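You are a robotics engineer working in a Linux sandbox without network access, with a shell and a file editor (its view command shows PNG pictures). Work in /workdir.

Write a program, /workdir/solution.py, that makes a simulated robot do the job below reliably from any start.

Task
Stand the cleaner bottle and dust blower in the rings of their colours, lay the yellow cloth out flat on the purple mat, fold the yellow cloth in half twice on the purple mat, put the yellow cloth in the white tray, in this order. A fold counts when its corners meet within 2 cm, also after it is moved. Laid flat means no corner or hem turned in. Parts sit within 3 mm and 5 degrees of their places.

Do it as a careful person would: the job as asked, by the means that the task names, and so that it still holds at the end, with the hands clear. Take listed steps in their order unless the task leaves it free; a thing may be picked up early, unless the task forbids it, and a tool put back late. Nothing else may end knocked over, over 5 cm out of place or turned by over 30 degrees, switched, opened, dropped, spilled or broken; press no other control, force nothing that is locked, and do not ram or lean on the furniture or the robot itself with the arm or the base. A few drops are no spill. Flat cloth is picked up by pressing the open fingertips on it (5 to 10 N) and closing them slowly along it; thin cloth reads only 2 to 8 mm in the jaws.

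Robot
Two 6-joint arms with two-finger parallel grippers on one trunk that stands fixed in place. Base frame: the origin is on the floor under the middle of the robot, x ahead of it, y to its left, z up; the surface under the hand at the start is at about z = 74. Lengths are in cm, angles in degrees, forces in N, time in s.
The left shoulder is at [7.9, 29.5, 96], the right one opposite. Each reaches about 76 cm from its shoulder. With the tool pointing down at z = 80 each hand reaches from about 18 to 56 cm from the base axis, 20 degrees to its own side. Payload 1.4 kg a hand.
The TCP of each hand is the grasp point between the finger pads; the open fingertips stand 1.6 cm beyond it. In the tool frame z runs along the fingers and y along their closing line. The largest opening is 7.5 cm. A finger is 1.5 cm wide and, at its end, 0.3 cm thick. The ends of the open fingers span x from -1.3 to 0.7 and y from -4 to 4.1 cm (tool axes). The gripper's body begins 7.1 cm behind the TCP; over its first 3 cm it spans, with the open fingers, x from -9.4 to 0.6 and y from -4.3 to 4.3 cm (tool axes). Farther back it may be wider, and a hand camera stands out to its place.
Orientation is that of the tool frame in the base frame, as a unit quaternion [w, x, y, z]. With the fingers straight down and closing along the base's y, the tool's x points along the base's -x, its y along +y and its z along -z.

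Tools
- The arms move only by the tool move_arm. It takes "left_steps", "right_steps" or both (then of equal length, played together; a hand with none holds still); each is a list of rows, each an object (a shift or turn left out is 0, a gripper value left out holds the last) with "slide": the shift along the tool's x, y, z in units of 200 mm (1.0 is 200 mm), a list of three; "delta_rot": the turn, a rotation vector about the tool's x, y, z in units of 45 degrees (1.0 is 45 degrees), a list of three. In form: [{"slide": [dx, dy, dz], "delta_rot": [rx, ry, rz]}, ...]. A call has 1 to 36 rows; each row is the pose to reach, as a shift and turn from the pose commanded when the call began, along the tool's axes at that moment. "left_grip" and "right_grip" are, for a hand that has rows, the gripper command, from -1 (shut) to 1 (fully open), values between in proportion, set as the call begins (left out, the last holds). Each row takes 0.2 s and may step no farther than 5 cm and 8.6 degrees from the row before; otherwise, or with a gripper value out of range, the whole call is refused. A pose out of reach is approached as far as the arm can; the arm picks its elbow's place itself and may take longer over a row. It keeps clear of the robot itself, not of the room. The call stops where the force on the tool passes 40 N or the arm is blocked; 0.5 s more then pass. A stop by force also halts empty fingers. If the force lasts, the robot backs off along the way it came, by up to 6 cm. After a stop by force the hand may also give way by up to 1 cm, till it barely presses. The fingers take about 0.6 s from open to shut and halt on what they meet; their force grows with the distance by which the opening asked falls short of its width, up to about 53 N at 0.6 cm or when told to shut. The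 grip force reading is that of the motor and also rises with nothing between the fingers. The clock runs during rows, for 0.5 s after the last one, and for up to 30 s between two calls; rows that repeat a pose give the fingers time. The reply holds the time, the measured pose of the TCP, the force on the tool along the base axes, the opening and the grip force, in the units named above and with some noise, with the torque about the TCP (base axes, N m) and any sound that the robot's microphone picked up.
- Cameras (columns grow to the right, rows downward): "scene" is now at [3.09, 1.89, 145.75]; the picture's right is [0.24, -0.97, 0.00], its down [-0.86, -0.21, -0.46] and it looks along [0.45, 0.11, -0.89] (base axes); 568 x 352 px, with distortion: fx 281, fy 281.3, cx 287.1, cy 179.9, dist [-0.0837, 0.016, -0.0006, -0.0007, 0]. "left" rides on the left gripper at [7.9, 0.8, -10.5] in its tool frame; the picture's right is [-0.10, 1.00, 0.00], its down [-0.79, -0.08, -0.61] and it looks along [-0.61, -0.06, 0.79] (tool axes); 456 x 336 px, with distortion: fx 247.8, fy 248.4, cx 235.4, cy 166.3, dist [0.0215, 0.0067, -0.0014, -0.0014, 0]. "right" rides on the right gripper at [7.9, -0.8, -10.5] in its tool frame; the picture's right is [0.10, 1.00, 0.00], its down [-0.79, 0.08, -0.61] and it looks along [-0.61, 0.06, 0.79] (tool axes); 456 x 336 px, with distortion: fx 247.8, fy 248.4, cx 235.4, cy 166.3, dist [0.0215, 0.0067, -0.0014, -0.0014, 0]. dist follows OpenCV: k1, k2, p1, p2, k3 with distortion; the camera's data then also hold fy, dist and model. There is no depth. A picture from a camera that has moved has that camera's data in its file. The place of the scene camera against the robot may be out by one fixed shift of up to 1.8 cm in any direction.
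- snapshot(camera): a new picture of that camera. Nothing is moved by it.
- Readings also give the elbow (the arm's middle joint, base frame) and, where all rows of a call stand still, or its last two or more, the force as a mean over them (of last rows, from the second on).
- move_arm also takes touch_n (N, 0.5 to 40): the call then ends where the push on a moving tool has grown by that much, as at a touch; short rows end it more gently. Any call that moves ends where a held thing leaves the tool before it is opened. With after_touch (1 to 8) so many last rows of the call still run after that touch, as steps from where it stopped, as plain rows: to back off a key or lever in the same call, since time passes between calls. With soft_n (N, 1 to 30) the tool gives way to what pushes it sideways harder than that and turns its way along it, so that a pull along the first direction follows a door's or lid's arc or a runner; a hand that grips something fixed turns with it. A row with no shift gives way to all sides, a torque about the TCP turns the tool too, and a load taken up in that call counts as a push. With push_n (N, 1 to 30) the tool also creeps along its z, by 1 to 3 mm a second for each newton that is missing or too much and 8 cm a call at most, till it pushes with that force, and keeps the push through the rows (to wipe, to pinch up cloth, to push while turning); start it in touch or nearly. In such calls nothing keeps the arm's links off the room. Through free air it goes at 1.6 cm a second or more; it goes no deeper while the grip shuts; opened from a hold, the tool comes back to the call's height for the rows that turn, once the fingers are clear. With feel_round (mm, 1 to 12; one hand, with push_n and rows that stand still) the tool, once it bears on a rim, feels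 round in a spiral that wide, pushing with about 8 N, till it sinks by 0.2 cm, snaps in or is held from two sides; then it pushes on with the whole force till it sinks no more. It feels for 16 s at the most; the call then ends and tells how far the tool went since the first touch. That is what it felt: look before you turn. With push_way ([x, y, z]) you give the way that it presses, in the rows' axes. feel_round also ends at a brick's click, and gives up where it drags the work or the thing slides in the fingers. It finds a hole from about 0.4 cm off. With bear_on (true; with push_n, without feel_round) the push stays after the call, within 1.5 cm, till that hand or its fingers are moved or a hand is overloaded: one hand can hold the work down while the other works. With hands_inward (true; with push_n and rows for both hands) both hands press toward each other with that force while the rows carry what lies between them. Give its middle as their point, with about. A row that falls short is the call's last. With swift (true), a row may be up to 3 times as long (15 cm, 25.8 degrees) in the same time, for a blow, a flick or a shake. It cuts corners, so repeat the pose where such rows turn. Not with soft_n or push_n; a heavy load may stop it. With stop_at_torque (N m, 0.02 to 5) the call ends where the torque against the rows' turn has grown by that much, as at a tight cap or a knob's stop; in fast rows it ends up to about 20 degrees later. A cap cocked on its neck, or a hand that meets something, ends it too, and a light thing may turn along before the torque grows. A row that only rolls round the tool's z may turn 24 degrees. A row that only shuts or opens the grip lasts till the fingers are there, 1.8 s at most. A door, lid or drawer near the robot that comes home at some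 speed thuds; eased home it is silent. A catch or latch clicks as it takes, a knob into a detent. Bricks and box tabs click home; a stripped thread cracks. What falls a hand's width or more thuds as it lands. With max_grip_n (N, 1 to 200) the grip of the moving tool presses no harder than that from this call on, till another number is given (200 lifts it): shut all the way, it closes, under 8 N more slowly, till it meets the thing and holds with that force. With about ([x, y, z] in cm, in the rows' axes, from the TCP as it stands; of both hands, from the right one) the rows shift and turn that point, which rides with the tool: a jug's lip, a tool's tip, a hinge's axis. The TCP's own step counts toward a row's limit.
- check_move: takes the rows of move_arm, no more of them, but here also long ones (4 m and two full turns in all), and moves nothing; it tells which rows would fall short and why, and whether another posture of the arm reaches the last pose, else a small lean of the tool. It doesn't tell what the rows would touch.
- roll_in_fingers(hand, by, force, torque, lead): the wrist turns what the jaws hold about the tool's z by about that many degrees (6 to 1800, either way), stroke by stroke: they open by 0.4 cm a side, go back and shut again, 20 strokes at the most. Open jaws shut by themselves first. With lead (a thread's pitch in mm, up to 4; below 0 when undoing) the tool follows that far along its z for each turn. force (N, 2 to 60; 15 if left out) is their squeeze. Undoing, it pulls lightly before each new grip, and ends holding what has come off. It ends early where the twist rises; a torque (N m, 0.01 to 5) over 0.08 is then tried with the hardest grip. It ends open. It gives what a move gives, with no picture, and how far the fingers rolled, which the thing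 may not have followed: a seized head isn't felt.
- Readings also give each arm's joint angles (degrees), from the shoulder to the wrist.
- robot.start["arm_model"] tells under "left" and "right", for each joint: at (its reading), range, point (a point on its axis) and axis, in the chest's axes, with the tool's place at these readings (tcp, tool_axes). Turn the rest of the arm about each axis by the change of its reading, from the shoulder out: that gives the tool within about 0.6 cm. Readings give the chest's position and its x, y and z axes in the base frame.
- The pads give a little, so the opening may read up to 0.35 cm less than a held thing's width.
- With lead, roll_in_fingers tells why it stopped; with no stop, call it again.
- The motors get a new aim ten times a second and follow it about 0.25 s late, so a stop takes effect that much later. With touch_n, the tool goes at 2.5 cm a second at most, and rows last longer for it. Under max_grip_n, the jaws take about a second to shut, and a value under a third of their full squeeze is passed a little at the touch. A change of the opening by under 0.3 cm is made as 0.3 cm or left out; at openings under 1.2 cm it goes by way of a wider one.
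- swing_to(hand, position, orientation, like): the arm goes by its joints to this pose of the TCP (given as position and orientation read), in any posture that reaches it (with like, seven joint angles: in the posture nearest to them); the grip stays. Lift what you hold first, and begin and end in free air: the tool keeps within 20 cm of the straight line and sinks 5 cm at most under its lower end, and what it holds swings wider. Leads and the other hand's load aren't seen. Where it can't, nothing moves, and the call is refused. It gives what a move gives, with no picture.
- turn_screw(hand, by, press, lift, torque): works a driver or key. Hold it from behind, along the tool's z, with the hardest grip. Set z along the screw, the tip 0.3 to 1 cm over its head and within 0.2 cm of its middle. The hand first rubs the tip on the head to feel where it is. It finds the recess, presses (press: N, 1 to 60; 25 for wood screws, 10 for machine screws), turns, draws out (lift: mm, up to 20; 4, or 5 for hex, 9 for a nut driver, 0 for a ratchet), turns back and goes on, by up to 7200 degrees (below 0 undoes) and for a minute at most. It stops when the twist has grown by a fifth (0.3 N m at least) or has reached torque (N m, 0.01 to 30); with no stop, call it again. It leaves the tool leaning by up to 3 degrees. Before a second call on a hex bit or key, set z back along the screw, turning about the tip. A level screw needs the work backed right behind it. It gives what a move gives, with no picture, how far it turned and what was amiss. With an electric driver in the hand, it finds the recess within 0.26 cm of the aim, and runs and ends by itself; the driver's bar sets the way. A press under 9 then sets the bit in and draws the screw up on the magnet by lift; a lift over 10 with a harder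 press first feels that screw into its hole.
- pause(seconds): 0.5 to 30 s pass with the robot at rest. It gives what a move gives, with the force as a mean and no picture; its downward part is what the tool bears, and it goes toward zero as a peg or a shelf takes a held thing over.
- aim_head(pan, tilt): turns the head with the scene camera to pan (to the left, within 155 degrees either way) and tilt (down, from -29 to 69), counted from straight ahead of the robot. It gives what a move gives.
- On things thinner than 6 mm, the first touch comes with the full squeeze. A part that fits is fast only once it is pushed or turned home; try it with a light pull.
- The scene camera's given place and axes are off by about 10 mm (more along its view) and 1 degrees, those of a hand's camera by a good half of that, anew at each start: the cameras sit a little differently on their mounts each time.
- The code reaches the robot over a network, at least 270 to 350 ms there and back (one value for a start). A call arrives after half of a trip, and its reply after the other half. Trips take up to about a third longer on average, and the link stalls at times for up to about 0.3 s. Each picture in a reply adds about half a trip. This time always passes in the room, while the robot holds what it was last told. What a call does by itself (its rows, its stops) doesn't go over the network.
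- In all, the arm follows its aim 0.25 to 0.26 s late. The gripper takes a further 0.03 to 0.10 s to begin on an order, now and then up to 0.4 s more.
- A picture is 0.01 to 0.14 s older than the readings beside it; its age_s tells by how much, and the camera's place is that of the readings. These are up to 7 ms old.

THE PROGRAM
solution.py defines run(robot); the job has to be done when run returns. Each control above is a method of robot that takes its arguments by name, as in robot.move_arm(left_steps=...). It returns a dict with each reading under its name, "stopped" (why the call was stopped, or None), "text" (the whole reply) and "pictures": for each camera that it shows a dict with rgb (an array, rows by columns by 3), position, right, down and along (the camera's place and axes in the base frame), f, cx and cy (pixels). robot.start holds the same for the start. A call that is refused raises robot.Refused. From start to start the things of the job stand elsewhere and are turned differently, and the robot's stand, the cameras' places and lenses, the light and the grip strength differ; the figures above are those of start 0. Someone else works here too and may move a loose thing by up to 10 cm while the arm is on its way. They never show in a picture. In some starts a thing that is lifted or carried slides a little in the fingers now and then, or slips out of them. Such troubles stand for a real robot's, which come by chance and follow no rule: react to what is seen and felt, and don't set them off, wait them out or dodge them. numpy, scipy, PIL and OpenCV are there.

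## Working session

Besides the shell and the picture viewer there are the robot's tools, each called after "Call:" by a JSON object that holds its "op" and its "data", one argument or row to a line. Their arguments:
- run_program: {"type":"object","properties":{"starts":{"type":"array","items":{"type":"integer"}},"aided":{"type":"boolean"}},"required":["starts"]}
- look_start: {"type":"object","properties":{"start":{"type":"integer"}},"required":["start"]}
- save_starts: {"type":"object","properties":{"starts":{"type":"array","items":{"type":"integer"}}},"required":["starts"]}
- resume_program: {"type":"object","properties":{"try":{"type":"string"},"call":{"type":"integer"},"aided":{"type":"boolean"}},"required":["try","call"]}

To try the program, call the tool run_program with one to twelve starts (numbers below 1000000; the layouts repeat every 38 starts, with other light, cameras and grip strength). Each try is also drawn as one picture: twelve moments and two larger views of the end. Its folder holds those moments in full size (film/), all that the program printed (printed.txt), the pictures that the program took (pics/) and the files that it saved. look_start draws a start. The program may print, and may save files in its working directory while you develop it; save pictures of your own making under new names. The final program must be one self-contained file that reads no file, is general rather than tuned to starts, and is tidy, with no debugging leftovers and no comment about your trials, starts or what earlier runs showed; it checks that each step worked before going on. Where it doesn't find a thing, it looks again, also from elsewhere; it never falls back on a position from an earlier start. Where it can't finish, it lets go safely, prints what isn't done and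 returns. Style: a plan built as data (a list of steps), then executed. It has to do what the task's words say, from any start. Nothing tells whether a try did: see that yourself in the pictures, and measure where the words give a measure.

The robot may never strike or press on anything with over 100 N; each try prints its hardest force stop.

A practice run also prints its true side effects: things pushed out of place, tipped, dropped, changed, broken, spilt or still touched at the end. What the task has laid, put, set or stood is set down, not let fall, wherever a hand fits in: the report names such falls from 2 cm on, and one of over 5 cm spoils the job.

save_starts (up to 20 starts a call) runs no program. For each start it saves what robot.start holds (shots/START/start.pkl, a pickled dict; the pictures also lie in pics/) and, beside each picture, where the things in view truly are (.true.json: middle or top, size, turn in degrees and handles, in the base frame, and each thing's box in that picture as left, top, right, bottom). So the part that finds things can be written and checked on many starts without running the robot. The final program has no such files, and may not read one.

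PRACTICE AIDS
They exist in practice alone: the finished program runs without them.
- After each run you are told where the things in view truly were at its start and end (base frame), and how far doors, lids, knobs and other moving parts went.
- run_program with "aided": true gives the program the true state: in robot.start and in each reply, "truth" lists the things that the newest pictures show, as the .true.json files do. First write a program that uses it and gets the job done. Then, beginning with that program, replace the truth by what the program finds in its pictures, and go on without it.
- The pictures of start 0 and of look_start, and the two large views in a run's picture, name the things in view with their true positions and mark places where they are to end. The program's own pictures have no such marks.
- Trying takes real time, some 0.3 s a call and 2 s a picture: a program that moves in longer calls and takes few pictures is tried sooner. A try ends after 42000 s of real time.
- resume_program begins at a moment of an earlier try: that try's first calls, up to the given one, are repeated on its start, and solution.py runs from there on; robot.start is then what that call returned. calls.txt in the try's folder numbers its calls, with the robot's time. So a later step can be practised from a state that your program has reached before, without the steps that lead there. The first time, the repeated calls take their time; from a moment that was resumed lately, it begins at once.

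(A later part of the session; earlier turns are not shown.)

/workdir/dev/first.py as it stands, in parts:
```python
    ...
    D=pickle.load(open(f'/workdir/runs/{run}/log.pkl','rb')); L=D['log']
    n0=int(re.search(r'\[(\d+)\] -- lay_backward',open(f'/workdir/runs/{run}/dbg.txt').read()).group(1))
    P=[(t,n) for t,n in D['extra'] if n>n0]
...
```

View /workdir/view/a.png

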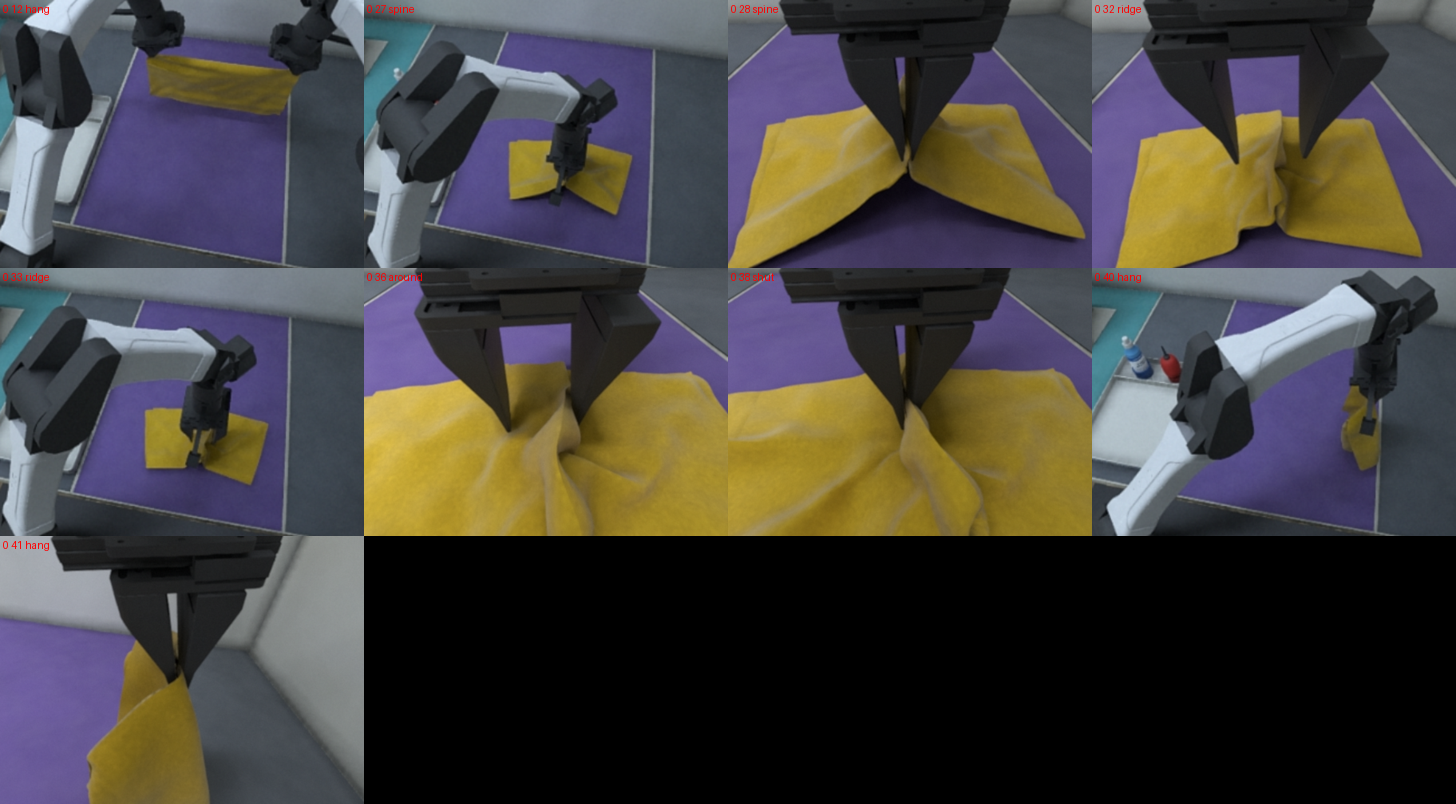

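```bash
cd /workdir && grep -H -E "FOLD1|FOLD2|TRAY|unbrushed" runs/0[2-5]*_start*/dbg.txt | sed -e 's/runs\///; s/\/dbg.txt//' | cut -c1-150 | head -70; grep -n "slide\|slid" old/x_v1.py | head
```

```text
052_start0:[175] == FOLD1 max 1.76  L 1.76 (-0.7 -0.8 1.4) R 1.10 (0.7 0.8 0.3)
052_start2:[217] == FOLD1 max 2.33  L 2.33 (-1.2 -1.9 0.6) R 0.94 (0.4 0.8 0.3)
052_start9:[221] == FOLD1 max 2.17  L 1.72 (1.6 -0.5 0.4) R 2.17 (1.2 -0.2 1.8)
052_start9:[241]    unbrushed max 3.74 (-1.3 1.1 2.3) (1.1 -1.5 1.1) (1.4 0.3 0.3) (-1.2 0.0 0.1)
052_start9:[245] == FOLD2 max 4.17 (-1.6 1.0 2.5) (1.4 -1.4 0.7) (1.4 0.5 0.1) (-1.2 -0.1 0.1)
052_start9:[448] == FOLD1 max 2.13  L 2.13 (-0.2 -2.0 0.7) R 1.17 (-0.6 -0.0 1.0)
052_start9:[468]    unbrushed max 3.31 (0.2 0.2 3.4) (0.6 -0.7 1.9) (-0.9 0.5 1.0) (0.0 0.1 0.1)
052_start9:[472] == FOLD2 max 3.55 (0.7 -0.0 3.5) (0.6 -0.5 2.4) (-0.9 0.5 1.3) (-0.3 0.1 0.1)
052_start9:[487] == TRAY True max 3.67 (1.5 0.5 2.7) (0.5 -0.9 1.6) (-1.7 0.6 0.9) (-0.4 -0.2 0.5) t=1138
056_start0:[19] == FOLD1 max 1.39  L 1.14 (0.3 -0.0 1.1) R 1.39 (0.3 -0.8 1.1)
057_start0:[19] == FOLD1 max 2.16  L 0.41 (-0.0 -0.1 0.4) R 2.16 (-0.4 1.6 1.4)
16:def slide(d, spots, shift, force=5, opening=2.0, lean=None, step=1.0):
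23:    dbg('slid', {h: (w.tips(h)[0] - t0[h], d.arms[h].force) for h in spots})
```

```bash
cd /workdir && for r in 028 029 030 031 032 033 034 035 036 037 038 039 040 041 042 043 044 045 046 047 048 049 050 051; do echo "# $r: $(grep -iE "gaps|fold|slid|max" runs/${r}_start0/dbg.txt | grep -v "  <" | tail -n 3 | cut -c1-130 | tr '\n' '|')"; done
```

```text
# 028: [44] GAPS [1.4, 33.3, 32.5, 33.1, 32.3, 1.4]|[87] fold2 share 0.306 sides [20.4 14.  24.1 14.7] diag [27.  25.8] ang [103, 107, 101, 134] dev -0.3/0.6 -0.5/0.0 -4.0/0.0 -1.7/0|[87] GAPS max 15.4  (-4.6 0.0 1.2) (-5.4 -0.4 0.1) (0.1 2.3 0.3) (9.9 -1.9 0.1)|
# 029: 
# 030: 
# 031: [32] fold1 share 0.499 sides [17.2 34.8 16.8 35.4] diag [39. 39.] ang [94, 102, 100, 98] dev -0.6/0.0 -0.5/0.0 -0.4/0.0 -0.5/0.0|[32] GAPS [0.8, 35.0, 35.5, 34.6, 35.1, 1.2]|
# 032: [37] fold2 share 0.248 sides [17.6 17.3 18.1 15.3] diag [24.1 24.1] ang [114, 93, 90, 105] dev -1.0/0.0 -0.3/0.3 -0.5/0.0 -1.1/0.4|[37] GAPS max 3.5  (0.4 1.7 1.4) (-0.1 -1.7 2.0) (-1.3 -0.9 0.1) (1.1 0.8 0.1)|
# 033: [38] GAPS [1.7, 35.1, 35.3, 34.4, 34.7, 2.2] CALL 38|[79] fold2 share 0.285 sides [13.8 20.1 18.3 18.2] diag [24.6 25.1] ang [120, 113, 95, 103] dev -0.5/0.0 -2.2/0.0 -0.6/0.0 -2.3/0.|[79] GAPS max 6.4  (-0.3 -4.3 0.2) (0.7 2.0 0.7) (-0.2 1.3 0.1) (-0.3 1.1 0.2)|
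# 034: [16] GAPS [1.6, 35.2, 35.3, 34.6, 34.7, 1.5] CALL 16|[49] fold2 share 0.253 sides [16.7 17.1 17.9 17.3] diag [24.5 24.2] ang [106, 97, 91, 100] dev -0.4/0.0 -0.3/0.3 -0.3/0.0 -0.9/0.0|[49] GAPS max 13.7  (1.8 -2.4 1.4) (-6.9 7.2 0.6) (2.5 -2.8 0.2) (2.5 -2.1 0.9)|
# 035: [23] GAPS [2.0, 35.5, 35.3, 35.1, 34.9, 1.6] CALL 23|[56] fold2 share 0.262 sides [17.3 17.7 17.5 17.1] diag [24.7 24.5] ang [99, 102, 99, 101] dev -0.4/0.0 -0.8/0.0 -0.5/0.0 -0.4/0.0|[56] GAPS max 1.3  (-0.5 -0.6 1.1) (0.3 0.4 1.1) (0.2 0.2 0.3) (0.1 -0.1 0.4)|
# 036:  [ 35.71   7.49]] max 1.3  (-0.5 -0.6 1.1) (0.3 0.4 1.1) (0.2 0.2 0.3) (0.1 -0.1 0.4)|[10] closed 0.0 max 1.3  (-0.5 -0.6 1.1) (0.3 0.4 1.1) (0.2 0.2 0.3) (0.1 -0.1 0.4)|
# 037:  [ 35.71   7.49]] max 1.3  (-0.5 -0.6 1.1) (0.3 0.4 1.1) (0.2 0.2 0.3) (0.1 -0.1 0.4)|[13] closed 0.0 max 1.3  (-0.5 -0.6 1.1) (0.3 0.4 1.1) (0.2 0.2 0.3) (0.1 -0.1 0.4)|
# 038: [14] hang max 6.0  (0.3 -0.7 5.8) (1.0 -2.0 8.2) (0.5 3.0 5.0) (-1.7 -0.4 4.7)|[20] laid max 5.6  (0.1 -2.2 0.8) (1.4 -0.3 0.9) (0.1 3.4 0.5) (-1.7 -0.8 1.4)|[27] GAPS max 5.8  (0.1 -2.4 0.8) (1.5 -0.4 0.9) (0.1 3.4 0.5) (-1.6 -0.7 1.4)|
# 039: [17] hang max 6.6  (0.9 -1.8 5.4) (1.7 -1.7 7.1) (-2.2 2.5 3.8) (-0.4 1.1 4.9)|[23] laid max 3.6  (-0.7 -1.5 0.7) (0.1 -0.1 1.0) (0.7 1.8 0.5) (-0.1 -0.1 0.5)|[30] GAPS max 3.6  (-0.7 -1.5 0.7) (0.1 -0.2 0.9) (0.6 1.8 0.5) (-0.1 -0.1 0.5)|
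# 040: [15] hang 0.26 max 23.3  (-0.8 1.1 23.0) (0.6 1.6 23.1) (1.4 -3.4 0.4) (-1.2 0.8 18.8)|[21] laid max 7.4  (-1.7 -2.1 2.7) (0.1 -1.0 3.2) (3.1 3.3 0.7) (-1.5 -0.2 0.5)|[29] GAPS max 7.9  (-1.5 -2.5 0.5) (-0.2 -1.9 0.5) (3.0 4.0 0.8) (-1.3 0.4 0.5) {'name': 'yellow cloth', 'centre': [38.0, 47.7, 75|
# 041:  [ 35.71   7.49]] max 1.3  (-0.5 -0.6 1.1) (0.3 0.4 1.1) (0.2 0.2 0.3) (0.1 -0.1 0.4)|[14] closed 0.0 max 1.3  (-0.5 -0.6 1.1) (0.3 0.4 1.2) (0.2 0.2 0.3) (0.1 -0.1 0.4)|
# 042: [15] hang 0.16 max 19.0  (-1.7 5.8 15.5) (-3.1 3.7 1.9) (2.6 -4.6 0.2) (2.3 -4.9 1.4)|[21] laid max 27.3  (1.0 2.7 0.9) (-1.1 14.5 0.5) (-0.5 -12.8 0.1) (0.7 -4.4 4.3)|[31] GAPS max 26.4  (1.0 2.8 0.8) (-1.0 14.5 0.5) (-0.5 -11.9 0.2) (0.6 -5.4 1.8) {'name': 'yellow cloth', 'centre': [37.3, 44.7, |
# 043: [19] on rim max 3.2  (-0.3 -0.7 2.0) (0.5 0.7 3.5) (0.1 0.4 0.3) (-0.2 -0.4 1.2)|[23] laid max 2.0  (-0.4 -0.3 1.3) (0.6 1.3 1.0) (0.0 -0.6 0.8) (-0.3 -0.5 0.9)|[30] GAPS max 2.0  (-0.4 -0.3 1.3) (0.7 1.3 1.0) (-0.1 -0.6 0.8) (-0.3 -0.5 0.9)|
# 044: [16] on rim max 2.1  (-0.5 -0.6 0.4) (0.5 1.0 1.2) (0.1 -0.2 0.2) (-0.2 -0.2 0.1)|[20] laid max 2.1  (-0.6 -0.5 1.6) (0.7 1.2 1.1) (0.0 -0.4 0.8) (-0.2 -0.4 0.9)|[27] GAPS max 2.1  (-0.6 -0.5 1.5) (0.7 1.2 1.1) (0.0 -0.3 0.8) (-0.2 -0.3 0.9)|
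# 045: [18] on rim max 2.8  (-0.7 -0.6 0.6) (1.5 0.9 1.6) (-0.7 0.1 0.1) (-0.1 -0.3 0.5)|[22] laid max 3.6  (-0.4 -0.4 0.8) (1.6 1.4 0.5) (-1.2 -0.8 0.5) (0.1 -0.3 0.6)|[29] GAPS max 3.5  (-0.5 -0.3 0.8) (1.6 1.4 0.5) (-1.2 -0.7 0.5) (0.1 -0.3 0.5)|
# 046: [27] trial 5.6 (9, 2, 0, 0) max 6.4  (-0.5 1.7 4.0) (-0.3 3.0 3.3) (0.4 -2.6 0.3) (0.4 -2.2 1.6)|[34] trial 5.6 (15, 4.4, 0, 0) max 6.6  (-0.5 1.8 4.0) (-0.4 3.2 3.3) (0.5 -2.7 0.3) (0.4 -2.3 1.6)|[41] trial 5.6 (12, 2, 0, 0) max 6.6  (-0.6 1.7 4.0) (-0.4 3.1 3.2) (0.6 -2.7 0.3) (0.4 -2.2 1.6)|
# 047: [27] trial 7.0 (9, 2, 0, 0) max 12.3  (-2.6 3.4 4.3) (-3.2 5.3 3.3) (2.8 -5.0 0.3) (2.9 -3.7 1.7)|[34] trial 7.0 (15, 4.4, 0, 0) max 12.6  (-2.7 3.6 4.0) (-3.4 5.4 3.2) (3.0 -5.1 0.3) (3.1 -3.8 1.7)|[41] trial 7.0 (12, 2, 0, 0) max 12.5  (-2.6 3.5 4.1) (-3.4 5.3 3.3) (2.9 -5.1 0.3) (3.0 -3.8 1.7)|
# 048: [27] trial 5.6 (0, 15) pitched 0 max 5.6  (-0.4 1.7 3.0) (-0.3 3.0 1.4) (0.4 -2.5 0.3) (0.3 -2.2 1.2)|[34] trial 5.6 (0, -5) pitched 3 max 5.6  (-0.3 1.9 1.3) (-0.2 3.1 0.8) (0.2 -2.5 0.3) (0.3 -2.4 0.5)|[41] trial 5.6 (65, 25) pitched 36 max 5.3  (-1.1 -0.5 5.3) (0.0 1.2 4.6) (0.6 -0.6 0.3) (0.4 -0.2 1.6)|
# 049: [28] trial 7.0 (0, 15) pitched 0 max 12.3  (-0.7 2.3 3.1) (-4.9 5.0 2.4) (2.8 -4.4 0.3) (2.8 -3.0 1.7)|[35] trial 7.0 (0, -5) pitched 0 max 12.6  (0.1 2.3 1.3) (-5.2 5.2 2.4) (2.6 -4.5 0.3) (2.6 -3.0 1.7)|[42] trial 7.0 (65, 25) pitched 30 max 12.9  (-1.0 -0.7 6.9) (-4.8 6.6 2.3) (2.8 -3.7 0.3) (2.9 -2.3 1.6)|
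# 050: [11] brushed 1.9 max 1.3  (-0.5 -0.5 1.0) (0.2 0.3 1.0) (0.2 0.2 0.3) (0.1 -0.1 0.4)|[18] brushed 1.3 max 1.3  (-0.5 -0.5 1.0) (0.2 0.3 0.9) (0.2 0.2 0.3) (0.1 -0.1 0.4)|
# 051: [11] brushed 1.9 max 1.3  (-0.5 -0.6 1.0) (0.3 0.4 0.9) (0.2 0.2 0.3) (0.1 -0.1 0.4)|[18] brushed 1.3 max 1.3  (-0.5 -0.6 1.0) (0.3 0.4 0.9) (0.2 0.2 0.3) (0.1 -0.1 0.4)|
```

```bash
cd /workdir && ls && wc -l src/*.py && cat src/10_geometry.py src/20_rig.py
```

```text
__pycache__
dev
old
pics
runs
shots
solution.py
src
start0
view
  229 src/10_geometry.py
  137 src/20_rig.py
  176 src/30_survey.py
  175 src/40_things.py
  134 src/50_sheet.py
  168 src/60_job.py
  311 src/70_stand.py
  334 src/80_cloth.py
  115 src/85_fold.py
   35 src/90_plan.py
 1814 total
import collections
import math

import cv2
import numpy as np
from scipy.spatial.transform import Rotation

HANDS = ("left", "right")
UP = np.array([0.0, 0.0, 1.0])
FINGERS_DOWN = np.diag([-1.0, 1.0, -1.0])
TIP = 1.6             # the fingertips stand this far beyond the TCP
JAWS = 7.5            # largest opening

# Hue and its leeway, range of saturation, range of brightness.
COLOURS = {"purple": (266, 30, (0.2, 1), (0.1, 1)), "yellow": (48, 17, (0.28, 1), (0.06, 1)),
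           "red": (2, 20, (0.4, 1), (0.08, 1)), "blue": (214, 21, (0.33, 1), (0.1, 1)),
           "pale": (0, 180, (0, 0.27), (0.25, 1)), "black": (0, 180, (0, 1), (0, 0.27))}


class Trouble(Exception):
    """A step cannot be finished."""


class Setback(Exception):
    """One attempt at a step has failed."""


# ---------------------------------------------------------------- geometry

def turn(vector):
    """Rotation matrix of a rotation vector in degrees."""
    return Rotation.from_rotvec(np.array(vector, float), degrees=True).as_matrix()


def turn_of(matrix):
    return Rotation.from_matrix(matrix).as_rotvec(degrees=True)


def unit(v):
    v = np.asarray(v, float)
    return v / (np.linalg.norm(v, axis=-1, keepdims=True) + 1e-12)


def length(v):
    return np.linalg.norm(v, axis=-1)


def heading(degrees):
    return np.array([math.cos(math.radians(degrees)), math.sin(math.radians(degrees))])


def bearing(v):
    return math.degrees(math.atan2(v[1], v[0]))


def wrap(degrees, period=360.0):
    return (degrees + period / 2) % period - period / 2


def left_of(v):
    v = np.asarray(v, float)
    return np.stack([-v[..., 1], v[..., 0]], -1)


def at(xy, z):
    xy = np.asarray(xy, float)[..., :2]
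    return np.concatenate([xy, np.broadcast_to(z, xy.shape[:-1])[..., None]], -1)


def facing(yaw, lean=0.0, roll=0.0):
    """Tool axes with the camera looking along yaw and the fingers leaning that way from straight down."""
    return turn([0, 0, yaw]) @ turn([0, -lean, 0]) @ FINGERS_DOWN @ turn([0, 0, roll])


def other(hand):
    return HANDS[hand == "left"]


class Linkage:
    """Closed-form kinematics of one arm, with its lengths taken from the arm model."""

    JOINTS = [0, 1, 3, 4, 5, 6]

    def __init__(self, model, chest):
        points = np.array(model["point"], float)[self.JOINTS] + chest
        axes = unit(np.array(model["axis"], float)[self.JOINTS])
        self.limits = np.array(model["range"], float)[self.JOINTS]
        self.base = points[0, :2]
        self.sign = np.sign(axes[0, 2])
        self.shoulder = np.array([length(points[1, :2] - self.base), points[1, 2]])
        self.upper = length(points[2] - points[1])
        self.fore = length(points[3] - points[2])
        reading = np.array(model["at"], float)[self.JOINTS]
        out = at(heading(self.sign * reading[0]), 0)
        forearm = points[3] - points[2]
        self.crook = reading[1] + reading[2] - math.degrees(math.atan2(forearm @ out, forearm[2]))
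        wrist = points[4] + axes[4] * ((points[3] - points[4]) @ axes[4])
        self.link = length(wrist - points[3])
        self.wrist = np.array(model["tool_axes"], float) @ (wrist - chest - model["tcp"])

    def chain(self, q):
        """Shoulder, elbow and both wrist joints, then the TCP and the tool axes."""
        yaw = self.sign * q[0]
        out = at(heading(yaw), 0)
        joints = [at(self.base, self.shoulder[1]) + out * self.shoulder[0]]
        pitch = q[1] + q[2] + q[3]
        for size, angle in ((self.upper, q[1]), (self.fore, q[1] + q[2] - self.crook), (self.link, pitch)):
            joints.append(joints[-1] + size * (out * math.sin(math.radians(angle)) + UP * math.cos(math.radians(angle))))
        first, second, third = turn([[0, 0, yaw], [0, pitch - 180, 0], [self.sign * (90 - q[4]), 0, 0]])
        axes = first @ second @ third @ FINGERS_DOWN @ turn([0, 0, self.sign * q[5]])
        return np.array(joints), joints[-1] - axes @ self.wrist, axes

    def forward(self, q):
        return self.chain(q)[1:]

    def inverse(self, position, axes):
        """Joint angles for a tool pose; a negative elbow angle says that it is too far away."""
        wrist = position + axes @ self.wrist
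        yaw = bearing(wrist[:2] - self.base)
        out = at(heading(yaw), 0)
        along = axes[:, 2]
        pitch = math.atan2(along @ out, along[2]) % (2 * math.pi)
        swing = math.degrees(math.asin(np.clip(along[:2] @ left_of(out), -1, 1)))
        r = length(wrist[:2] - self.base) - self.shoulder[0] - self.link * math.sin(pitch)
        z = wrist[2] - self.shoulder[1] - self.link * math.cos(pitch)
        cosine = (r * r + z * z - self.upper ** 2 - self.fore ** 2) / (2 * self.upper * self.fore)
        bend = math.acos(min(max(cosine, -1), 1))
        shoulder = math.degrees(math.atan2(r, z) - math.atan2(self.fore * math.sin(bend), self.upper + self.fore * math.cos(bend)))
        elbow = math.degrees(bend) + self.crook - 200 * max(cosine - 1, 0)
        back = out * math.cos(pitch) - UP * math.sin(pitch)
        roll = math.degrees(math.atan2(-(back @ axes[:, 1]), back @ axes[:, 0]))
        return np.array([self.sign * yaw, shoulder, elbow, math.degrees(pitch) - shoulder - elbow,
                         90 - self.sign * swing, self.sign * roll])

    def slack(self, q):
        """Degrees left before a joint ends or the elbow is straight."""
        return min((q - self.limits[:, 0]).min(), (self.limits[:, 1] - q).min(), q[2] - self.crook - 12)


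class View:
    """A picture with its camera: projects points of the room and casts rays through pixels."""

    def __init__(self, picture):
        self.rgb = np.asarray(picture["rgb"])
        self.given = (np.array(picture["position"], float),
                      Rotation.from_matrix(np.array([picture[k] for k in ("right", "down", "along")], float).T).as_matrix())
        self.position, self.axes = self.given
        self.focal = picture["f"]
        self.lens = np.array([[picture["f"], 0, picture["cx"]], [0, picture.get("fy", picture["f"]), picture["cy"]], [0, 0, 1.0]])
        self.distortion = np.array(picture.get("dist", np.zeros(5)), float)
        self.smooth = cv2.GaussianBlur(self.rgb.astype(np.float32), (0, 0), 0.7)
        self.hue, self.saturation, self.value = cv2.split(cv2.cvtColor(self.smooth / 255, cv2.COLOR_RGB2HSV))
        self.colours = {}

    def project(self, points):
        local = (np.asarray(points, float) - self.position) @ self.axes
        x, y = np.moveaxis(local[..., :2] / np.maximum(local[..., 2:], 1e-3), -1, 0)
        r2 = np.minimum(x * x + y * y, 2.5)
        k1, k2, p1, p2, k3 = self.distortion
        gain = 1 + r2 * (k1 + r2 * (k2 + r2 * k3))
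        u = x * gain + 2 * p1 * x * y + p2 * (r2 + 2 * x * x)
        v = y * gain + p1 * (r2 + 2 * y * y) + 2 * p2 * x * y
        return np.stack([u, v], -1) * self.lens.diagonal()[:2] + self.lens[:2, 2]

    def local_rays(self, pixels):
        pixels = np.asarray(pixels, float)
        if not pixels.size:
            return np.zeros((0, 3))
        flat = cv2.undistortPointsIter(pixels.reshape(-1, 1, 2), self.lens, self.distortion, None, None,
                                       (cv2.TERM_CRITERIA_COUNT, 12, 0))
        return unit(at(flat.reshape(pixels.shape), 1.0))

    def rays(self, pixels):
        return self.local_rays(pixels) @ self.axes.T

    def on_plane(self, pixels, z):
        rays = self.rays(pixels)
        return self.position + rays * ((z - self.position[2]) / np.minimum(rays[..., 2:], -1e-3))

    def shows(self, pixels, margin=2):
        height, width = self.hue.shape
        return np.all((pixels >= margin) & (pixels <= np.array([width, height]) - 1 - margin), -1)

    def colour(self, name):
        """Which pixels have a named colour."""
        if name not in self.colours:
            hue, width, saturation, value = COLOURS[name]
            self.colours[name] = ((np.abs(wrap(self.hue - hue)) <= width) & (self.saturation >= saturation[0]) &
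                                  (self.saturation <= saturation[1]) & (self.value >= value[0]) & (self.value <= value[1]))
        return self.colours[name]


def sample(image, pixels):
    """Values of an image between its pixels; zero outside of it."""
    spots = np.asarray(pixels, np.float32)
    rows = spots.reshape(-1, spots.shape[-2] if spots.ndim > 1 else 1, 2)
    if not rows.size:
        return np.zeros(spots.shape[:-1] + image.shape[2:])
    return cv2.remap(np.asarray(image, np.float32), rows, None, cv2.INTER_LINEAR).reshape(spots.shape[:-1] + image.shape[2:])


def outlines(mask, least=100):
    found = cv2.findContours(mask.astype(np.uint8), cv2.RETR_EXTERNAL, cv2.CHAIN_APPROX_NONE)[0]
    return sorted((c[:, 0].astype(float) for c in found if cv2.contourArea(c) >= least), key=len, reverse=True)


def outward(outline, span=3):
    """Unit normals of a closed outline."""
    normals = unit(left_of(np.roll(outline, -span, 0) - np.roll(outline, span, 0)))
    return -normals * np.sign(cv2.contourArea(outline.astype(np.float32), True))


def steepest(image, pixels, normals, reach):
    """Where a grey image rises most along each normal, or a coloured one changes most, and by how much a pixel."""
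    steps = np.arange(-reach - 0.5, reach + 0.51, 0.25)
    values = sample(image, pixels[:, None] + steps[:, None] * normals[:, None])
    rise = values[:, 4:] - values[:, :-4]
    if rise.ndim == 3:
        rise = length(rise)
    peak = rise.max(1)
    near = np.abs(np.arange(rise.shape[1]) - rise.argmax(1)[:, None]) < 8
    weight = np.clip(rise - 0.7 * peak[:, None], 0, None) * near
    return pixels + normals * (weight @ steps[2:-2] / (weight.sum(1) + 1e-9))[:, None], peak


def grid(reach, step):
    """Points of a square grid round the origin."""
    ticks = np.arange(-reach, reach + step / 2, step)
    return np.stack(np.meshgrid(ticks, ticks, indexing="ij"), -1).reshape(-1, 2)


# ---------------------------------------------------------------- the robot

# Balls (x, y, z, radius in the tool's frame) that cover a finger, from its inner face on, and the rest of the hand.
FINGER_BALLS = np.array([(0, 0.15, 1, 0.6), (-1, 0.7, -2, 1.4), (-1, 1, -5.5, 1.5), (-4, 1, -5.5, 1.5), (-8, 1, -7, 1.5)])
HAND_BALLS = np.array([(-4.4, 0, -12, 4.6), (-4.4, 0, -17, 4.5), (8, 0, -11, 2.4)])
LIMB_RADII = (7.0, 5.5, 4.5)


def hand_balls(opening=JAWS):
    finger = FINGER_BALLS + [0, opening / 2, 0, 0]
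    return np.vstack([finger, finger * [1, -1, 1, 1], HAND_BALLS])


def room_between(a, b):
    """The least distance between two sets of balls."""
    return (length(a[:, None, :3] - b[:, :3]) - a[:, 3:] - b[:, 3]).min()


class Arm:
    """One arm: its linkage, its calibration and the pose that it was last told."""

    def __init__(self, hand, start):
        self.hand = hand
        self.linkage = Linkage(start["arm_model"][hand], np.array(start["chest position"], float))
        self.offsets = np.zeros(6)
        self.take(start)
        self.told = self.read
        self.adrift = False

    def take(self, reply):
        w, x, y, z = reply[self.hand + "_orientation"]
        self.read = np.array(reply[self.hand + "_position"], float), Rotation.from_quat([x, y, z, w]).as_matrix()
        self.joints = self.linkage.inverse(*self.read)
        self.gap = reply[self.hand + "_finger_gap"]
        self.force = np.array(reply.get(self.hand + "_mean force", reply[self.hand + "_ft_force"]), float)

    @property
    def pose(self):
        """Where the tool truly is."""
        return self.linkage.forward(self.joints + self.offsets)

    @property
    def goal(self):
        """Where the tool would truly be if it had followed its last command exactly."""
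        return self.linkage.forward(self.linkage.inverse(*self.told) + self.offsets)

    def command_for(self, pose):
        q = self.linkage.inverse(*pose)
        if q[2] <= self.linkage.crook:
            return pose
        return self.linkage.forward(q - self.offsets)

    def slack(self, pose):
        return self.linkage.slack(self.linkage.inverse(*pose) - self.offsets)

    def bearing_to(self, point):
        return bearing(np.asarray(point)[:2] - self.linkage.base)

    def balls(self, pose):
        """Balls that cover the whole arm when its tool has a pose."""
        joints, hand = self.linkage.chain(self.linkage.inverse(*pose))[0], hand_balls(4.5)
        limbs = [np.c_[np.linspace(a, b, 6), np.full(6, radius)] for a, b, radius in zip(joints, joints[1:], LIMB_RADII)]
        return np.vstack(limbs + [np.c_[pose[0] + hand[:, :3] @ pose[1].T, hand[:, 3]]])


def between(a, b, share):
    return a[0] + (b[0] - a[0]) * share, a[1] @ turn(turn_of(a[1].T @ b[1]) * share)


def shifted(pose, shift):
    return pose[0] + shift, pose[1]


def in_steps(starts, legs, step, twist=7.5):
    """Cuts the legs of a way into steps; a leg holds one pose for each hand."""
    rows = []
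    for leg in legs:
        count = max(max(length(b[0] - a[0]) / step, length(turn_of(a[1].T @ b[1])) / twist) for a, b in zip(starts, leg))
        count = max(1, math.ceil(count))
        rows += [[between(a, b, (i + 1) / count) for a, b in zip(starts, leg)] for i in range(count)]
        starts = leg
    return rows


class Rig:
    """The robot, moved by true poses in the base frame."""

    def __init__(self, robot):
        self.robot = robot
        self.arms = {hand: Arm(hand, robot.start) for hand in HANDS}

    def call(self, name, **arguments):
        reply = getattr(self.robot, name)(**arguments)
        if "left_position" in reply:
            for arm in self.arms.values():
                arm.take(reply)
        return reply

    def move(self, ways, step=3.5, hold=0, opening=None, exact=False, **options):
        """Moves the hands through their way points, step cm a row; says whether they got through.

        With exact, the command makes up for how far each hand now rests off its last command."""
        arms = [self.arms[hand] for hand in ways]
        ways = [way if isinstance(way, list) else [way] for way in ways.values()]
        if exact:
            ways = [[shifted(pose, np.clip(arm.goal[0] - arm.pose[0], -1, 1)) for pose in way] for arm, way in zip(arms, ways)]
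        rows = in_steps([arm.goal for arm in arms], zip(*ways), step)
        rows = [[arm.command_for(pose) for arm, pose in zip(arms, row)] for row in rows + rows[-1:] * hold]
        rows = in_steps([arm.told for arm in arms], rows, 4.9, 8.4)
        for first in range(0, len(rows), 36):
            part = rows[first:first + 36]
            arguments = dict(options)
            for arm, poses in zip(arms, zip(*part)):
                position, axes = arm.told
                arguments[arm.hand + "_steps"] = [{"slide": ((p - position) @ axes / 20).round(6).tolist(),
                                                   "delta_rot": (turn_of(axes.T @ a) / 45).round(6).tolist()} for p, a in poses]
                if opening is not None:
                    arguments[arm.hand + "_grip"] = 2 * opening / JAWS - 1
            reply = self.call("move_arm", **arguments)
            yielding = "push_n" in options or "soft_n" in options
            short = bool(reply["stopped"])
            for arm, pose in zip(arms, part[-1]):
                short |= not yielding and (length(arm.read[0] - pose[0]) > 2.5 or length(turn_of(arm.read[1].T @ pose[1])) > 8)
            for arm, pose in zip(arms, part[-1]):
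                arm.told = arm.read if short or yielding or arm.adrift else pose
                arm.adrift = short or yielding
            if short:
                return False
        return True

    def grip(self, hands, opening, **options):
        """Opens or shuts fingers with the hands at rest."""
        for hand in hands:
            options.update({hand + "_steps": [{}], hand + "_grip": 2 * opening / JAWS - 1})
        self.call("move_arm", **options)
```

```bash
cd /workdir && cat src/50_sheet.py src/60_job.py
```

```text
# ---------------------------------------------------------------- the cloth in a picture

SIDE = 35.4
DIAGONAL = SIDE * math.sqrt(2)


def own_fingers(view):
    """Mask of what a hand's own fingers and body hide from its camera."""
    mask = np.zeros(view.hue.shape, np.uint8)
    if view.name in HANDS:
        finger = np.array([(x, view.gap / 2 + y, z) for z, xs, ys in ((TIP, (-0.8, 0.7), (0, 0.4)), (-7, (-9.4, 0.7), (0, 2.4)))
                           for x in xs for y in ys])
        body = np.array([(x, y, z) for x in (-9.4, 0.7) for y in (-6.2, 6.2) for z in (-6.8, -9)])
        for part in (finger, finger * [1, -1, 1], body):
            pixels = view.project(view.hand_pose[0] + part @ view.hand_pose[1].T)
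            cv2.fillConvexPoly(mask, cv2.convexHull(np.clip(pixels, -2000, 2000).astype(np.int32)), 1)
    return cv2.dilate(mask, np.ones((13, 13)))


class Sheet:
    """The outline of the cloth on the table, anticlockwise, as one picture shows it."""

    SPACING = 0.25

    def __init__(self, view, survey, height=0.2):
        pixels = np.argwhere(view.colour("yellow"))[:, ::-1]
        x, y = survey.to_mat(view.on_plane(pixels, survey.table)).T
        mask = np.zeros(view.hue.shape, np.uint8)
        mask[pixels[:, 1], pixels[:, 0]] = (np.abs(x) < MAT[0] / 2 + 0.5) & (np.abs(y) < 53)
        patches = outlines(cv2.morphologyEx(mask, cv2.MORPH_OPEN, np.ones((3, 3))), 150)
        if not patches:
            raise Setback("the yellow cloth is not in sight")
        patches.sort(key=lambda outline: -cv2.contourArea(outline.astype(np.float32)))
        patches = [self.traced(view, pixels, survey.table + height) for pixels in patches]
        self.points, self.sure = patches[0][:, :2], patches[0][:, 2] > 0.99
        self.share = cv2.contourArea(self.points.astype(np.float32)) / SIDE ** 2
        self.borders = np.vstack([np.c_[rows[:, :2], -outward(rows[:, :2]), rows[:, 3]][rows[:, 2] > 0.99] for rows in patches])

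    def traced(self, view, pixels, z):
        """Evenly spaced points of an outline, with whether each is a true edge and whether the mat lies beyond it."""
        normals = outward(pixels, 2)
        pixels = steepest(view.smooth @ np.float32([0.5, 0.5, -1]), pixels, -normals, 2)[0]
        sure = view.shows(pixels, 4) & (sample(own_fingers(view), pixels) == 0)
        rows = np.c_[view.on_plane(pixels, z)[:, :2].clip(-150, 150), sure, sample(view.colour("purple"), pixels + 4 * normals)]
        if cv2.contourArea(rows[:, :2].astype(np.float32), True) < 0:
            rows = rows[::-1]
        along = np.cumsum(length(rows[:, :2] - np.roll(rows[:, :2], 1, 0)))
        return np.array([np.interp(np.arange(0, along[-1], self.SPACING), along, column, period=along[-1]) for column in rows.T]).T

    def extreme(self, way, near=None, within=5.0):
        """Index of the point that lies farthest along a way, of all or of those near a place."""
        reach = self.points @ way
        if near is None:
            return reach.argmax()
        close = (length(self.points - near) < within) & self.sure
        index = np.where(close, reach, -np.inf).argmax()
        if not close[np.arange(index - 2, index + 3) % len(close)].all():
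            raise Setback("the yellow cloth is not where it was seen")
        return index

    def hems(self, index, span=4.0):
        """The directions in which the outline leaves one of its points."""
        steps = round(span / self.SPACING)
        return [unit(self.points[(index + way * steps) % len(self.points)] - self.points[index]) for way in (1, -1)]

    def corner(self, index):
        """A point of the outline, the way into the cloth from it and its inner angle."""
        ahead, back = self.hems(index)
        angle = (bearing(back) - bearing(ahead)) % 360
        return self.points[index], heading(bearing(ahead) + angle / 2), angle

    def tips(self):
        """Indices of the points that stand out, the sharpest first."""
        found = []
        for index in sorted({self.extreme(heading(way)) for way in range(0, 360, 15)}, key=lambda k: max(self.corner(k)[2], 60)):
            if self.sure[index] and all(length(self.points[index] - self.points[known]) > 3 for known in found):
                found.append(index)
        return found

    def bulge(self, first, last):
        """How far the outline from one point on to another strays from their chord."""
        points = self.points[np.arange(first, first + (last - first) % len(self.points) + 1) % len(self.points)]
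        return np.abs((points - points[0]) @ left_of(unit(points[-1] - points[0]))).max()

    def edge_offset(self, place, inward, reach, on_mat=False):
        """How far inward of a place the edge runs that has the cloth on that side."""
        across, along = ((self.borders[:, :2] - place) @ np.c_[inward, left_of(inward)]).T
        near = (np.abs(across) < reach) & (np.abs(along) < 1.6) & (self.borders[:, 2:4] @ inward > 0.8)
        near &= self.borders[:, 4] >= 0.5 * on_mat
        if near.sum() < 4:
            raise Setback("the yellow cloth is not where it was seen")
        return np.median(across[near])

    def corner_near(self, place, hems, reach, on_mat=False):
        """The corner near a place from which the outline leaves along two hems, taken anticlockwise."""
        normals = np.array([left_of(hems[0]), -left_of(hems[1])])
        for far, within in ((2.5 + reach / 2, reach), (2.5, 1.2)):
            place = place + np.linalg.solve(normals, [self.edge_offset(place + far * hem, normal, within, on_mat)
                                                      for hem, normal in zip(hems, normals)])
        return place


class Quad:
    """The four straight edges that fit an outline best."""

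    def __init__(self, sheet, yaw):
        box = cv2.boxPoints(cv2.minAreaRect(sheet.points.astype(np.float32)))
        yaw += wrap(bearing(box[1] - box[0]) - yaw, 90)
        tips = sheet.points[[sheet.extreme(heading(yaw + way)) for way in (-135, -45, 45, 135)]]
        normals, offsets = [], []
        for a, b in zip(tips, np.roll(tips, -1, 0)):
            along, across = ((sheet.points - a) @ np.c_[unit(b - a), left_of(unit(b - a))]).T
            points = np.vstack([a, b, sheet.points[(np.abs(across) < 2.5) & (along > 1) & (along < length(b - a) - 1)]])
            line = cv2.fitLine(points.astype(np.float32), cv2.DIST_L1, 0, 0.01, 0.01).ravel().astype(float)
            normals.append(left_of(line[:2]) * np.sign(line[:2] @ (b - a)))
            offsets.append(normals[-1] @ line[2:])
        normals, offsets = np.array(normals), np.array(offsets)
        # Anticlockwise from the near right corner; the sides are the right, far, left and near one.
        self.corners = np.array([np.linalg.lstsq(normals[[k - 1, k]], offsets[[k - 1, k]], rcond=None)[0] for k in range(4)])
        self.sides = length(np.roll(self.corners, -1, 0) - self.corners)
        self.middle = self.corners.mean(0)
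        self.left = unit(self.corners[2:].sum(0) - self.corners[:2].sum(0))
        self.ahead = -left_of(self.left)
        self.ragged = np.abs((sheet.points @ normals.T - offsets).min(1)).max()
        self.blunt = max(length(sheet.points - corner).min() for corner in self.corners)

    def hems(self, k):
        return unit(self.corners[[(k + 1) % 4, k - 1]] - self.corners[k])

    def measures(self, depth, width, leeway):
        """Whether its sides are as long as given."""
        return np.abs(self.sides - [depth, width, depth, width]).max() < leeway


# ---------------------------------------------------------------- the job

# Poses for the survey: distance from the arm's base, bearing from the mat's middle, height, turn, lean.
LOOKS = [(30, 0, 27, 0, 15), (33, -16, 22, 60, 10), (40, 0, 29, 35, 35), (41, 8, 21, 75, 5), (50, 0, 22, 0, 30),
         (41, -8, 21, -75, 5), (40, 0, 29, -35, 35), (33, 16, 22, -60, 10), (26, 0, 21, 0, -8)]

PLATE = np.array([17.5, 42.0, 88.0])            # how far the robot's own plate reaches ahead, aside and up
ARMS_APART = 3.5                                # the robot keeps its arms this far from each other


def box_distance(beyond):
    """Distance from a box, given how far points lie beyond its faces."""
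    return length(np.maximum(beyond, 0)) + np.minimum(beyond.max(-1), 0)


class Worker:
    """Moves and looks that every step of the job needs."""

    def __init__(self, robot):
        self.rig = Rig(robot)
        self.arms = self.rig.arms
        self.survey = Survey(self.rig)
        self.poses = {}         # where the bottle and the blower were last seen
        self.tray = None        # its middle and turn

    @property
    def table(self):
        return self.survey.table

    def parked(self, hand):
        way = self.survey.mat_yaw + (42 if hand == "left" else -12)
        return at(self.arms[hand].linkage.base + 17 * heading(way), self.table + 26), facing(way)

    def park(self, *hands):
        ways = {hand: self.route(hand, self.parked(hand)) for hand in hands or HANDS
                if length(self.arms[hand].pose[0] - self.parked(hand)[0]) > 2}
        if ways:
            self.rig.move(ways, opening=JAWS)

    def in_tray(self, spot, height=TRAY_FLOOR):
        return at(self.tray[0] + turn([0, 0, self.tray[1]])[:2, :2] @ spot, self.table + height)

    def free_space(self, points, ignore):
        """Distance of each point from all on and round the table that a hand must not hit."""
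        height = points[:, 2] - self.table
        x, y = self.survey.to_mat(points).T
        gaps = [MAT[0] / 2 - x, y + 52,
                box_distance(np.c_[points[:, 0], np.abs(points[:, 1]), points[:, 2]] - PLATE)]
        gaps += [box_distance(np.c_[length(points[:, :2] - arm.linkage.base) - 7, points[:, 2] - 104]) for arm in self.arms.values()]
        if self.tray:
            x, y = ((points[:, :2] - self.tray[0]) @ turn([0, 0, self.tray[1]])[:2, :2]).T
            rim = box_distance(np.abs(np.c_[x, y]) - TRAY / 2)
            walls = np.minimum(np.abs(rim), np.maximum(np.abs(x - 8.6), rim))
            gaps.append(box_distance(np.c_[walls - 0.3, height - TRAY_RIM - 0.8]))
        for thing, (base, frame) in self.poses.items():
            if thing is not ignore:
                local = (points - base) @ frame
                gaps.append(box_distance(np.c_[length(local[:, :2]) - thing.radius, local[:, 2] - thing.height, -local[:, 2]]))
        return np.min(gaps, 0)

    def margin(self, hand, poses, ignore=None, load=None):
        """The least room, in cm, that the hand and the joints have at these poses; a load is a thing and its hold."""
        balls = [hand_balls()]
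        if load:
            ignore, (base, frame) = load
            balls.append([(*(base + frame[:, 2] * level), ignore.radius) for level in np.arange(1.5, ignore.height - 1, 2.5)])
        balls = np.vstack(balls)
        points = np.vstack([position + balls[:, :3] @ axes.T for position, axes in poses])
        may_touch = np.tile(balls[:, 2] > -3, len(poses))
        gaps = np.minimum(self.free_space(points, ignore), points[:, 2] - self.table + 2.5 * may_touch)
        arm, neighbour = self.arms[hand], self.arms[other(hand)]
        beside = neighbour.balls(neighbour.goal)
        return min((gaps - np.tile(balls[:, 3], len(poses))).min(),
                   *(min(arm.slack(pose) / 4, room_between(arm.balls(pose), beside) - ARMS_APART) for pose in poses))

    def route(self, hand, goal, load=None):
        """Way points to a pose: straight if that is clear, else over or round what stands in the way."""
        arm = self.arms[hand]
        start = arm.goal
        joints = [arm.linkage.inverse(*pose) for pose in (start, goal)]
        side = at(unit(left_of(goal[0][:2] - start[0][:2])), 0)
        enough = min(2.5, self.margin(hand, [start, goal], load=load) - 0.1)
        tried = []
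        for rise, aside in [(None, 0), (0, 0), (4, 0), (0, 7), (0, -7), (8, 0), (0, 13), (0, -13), (12, 0), (6, 10), (6, -10)]:
            way = []
            for share in (0.12, 0.5, 0.88):
                position = between(start, goal, share)[0] + side * aside * math.sin(math.pi * share) ** 0.5
                if rise is not None:
                    position[2] = max(start[0][2], goal[0][2]) + rise
                way.append((position, arm.linkage.forward(joints[0] + (joints[1] - joints[0]) * share)[1]))
            way.append(goal)
            tried.append((self.margin(hand, [row[0] for row in in_steps([start], zip(way), 3, 20)], load=load), way))
            if tried[-1][0] >= enough:
                return way
        return max(tried, key=lambda entry: entry[0])[1]

    def travel(self, hand, goal, load=None, **options):
        return self.rig.move({hand: self.route(hand, goal, load)}, **options)

    def tips(self, hand):
        """Where the fingertips of a hand were last sent, with the tool's axes."""
        position, axes = self.arms[hand].goal
        return position + TIP * axes[:, 2], axes

    def reaching(self, hand, tips):
        """The tool's pose for given fingertips, with the fingers pitched outward as far as the arm's reach demands."""
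        arm = self.arms[hand]
        hinge = at(heading(arm.bearing_to(tips[0]) - 90), 0)
        tried = []
        for pitch in range(95):
            axes = turn(hinge * pitch) @ tips[1]
            pose = tips[0] - TIP * axes[:, 2], axes
            tried.append((arm.slack(pose), pose))
            if tried[-1][0] > 7:
                break
        return max(tried, key=lambda entry: entry[0])[1]

    def sweep(self, ways, step=2.2, **options):
        """Moves the fingertips of the hands through their way points at an even pace."""
        rows = in_steps([self.tips(hand) for hand in ways], zip(*ways.values()), step, 6)
        ways = {hand: [self.reaching(hand, tips) for tips in way] for hand, way in zip(ways, zip(*rows))}
        return self.rig.move(ways, step=4.5, **options)

    def find_mat(self):
        view = self.survey.view("scene", self.rig.robot.start["pictures"]["scene"])
        for pan in (None, 0, -40, 40):
            if pan is not None:
                self.rig.call("aim_head", pan=pan, tilt=58)
                view = self.survey.look("scene")
            if self.survey.find_mat(view):
                return
        raise Trouble("the purple mat is not in sight")

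    def calibrate(self):
        survey = self.survey
        self.find_mat()
        self.park()
        self.rig.call("aim_head", pan=bearing(survey.from_mat([0, 3])), tilt=60)
        view = survey.look("scene")
        survey.find_mat(view)
        survey.add(view)
        for hand, arm in self.arms.items():
            views = []
            for reach, swing, height, twist, lean in LOOKS:
                way = arm.bearing_to(survey.mat_middle) + swing
                pose = at(arm.linkage.base + reach * heading(way), self.table + height), facing(way + twist, lean)
                if arm.slack(pose) > 2:
                    self.rig.move({hand: pose}, hold=1)
                    views.append(survey.look(hand))
                    survey.add(views[-1])
            survey.add_fingers(views)
            self.park(hand)
        if survey.solve() > 1.5:
            raise Trouble("the cameras do not agree on the mat's place")

    def overview(self):
        """A picture of the bench with both arms out of the way."""
        self.park()
        return self.survey.look("scene")

    def locate_tray(self, view):
        near = self.tray or (self.survey.from_mat([-14, 36]), self.survey.mat_yaw)
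        score, middle, yaw = find_tray(view, self.table, *near)
        if score > 0.09:
            self.tray = middle, yaw
        return score > 0.09
```

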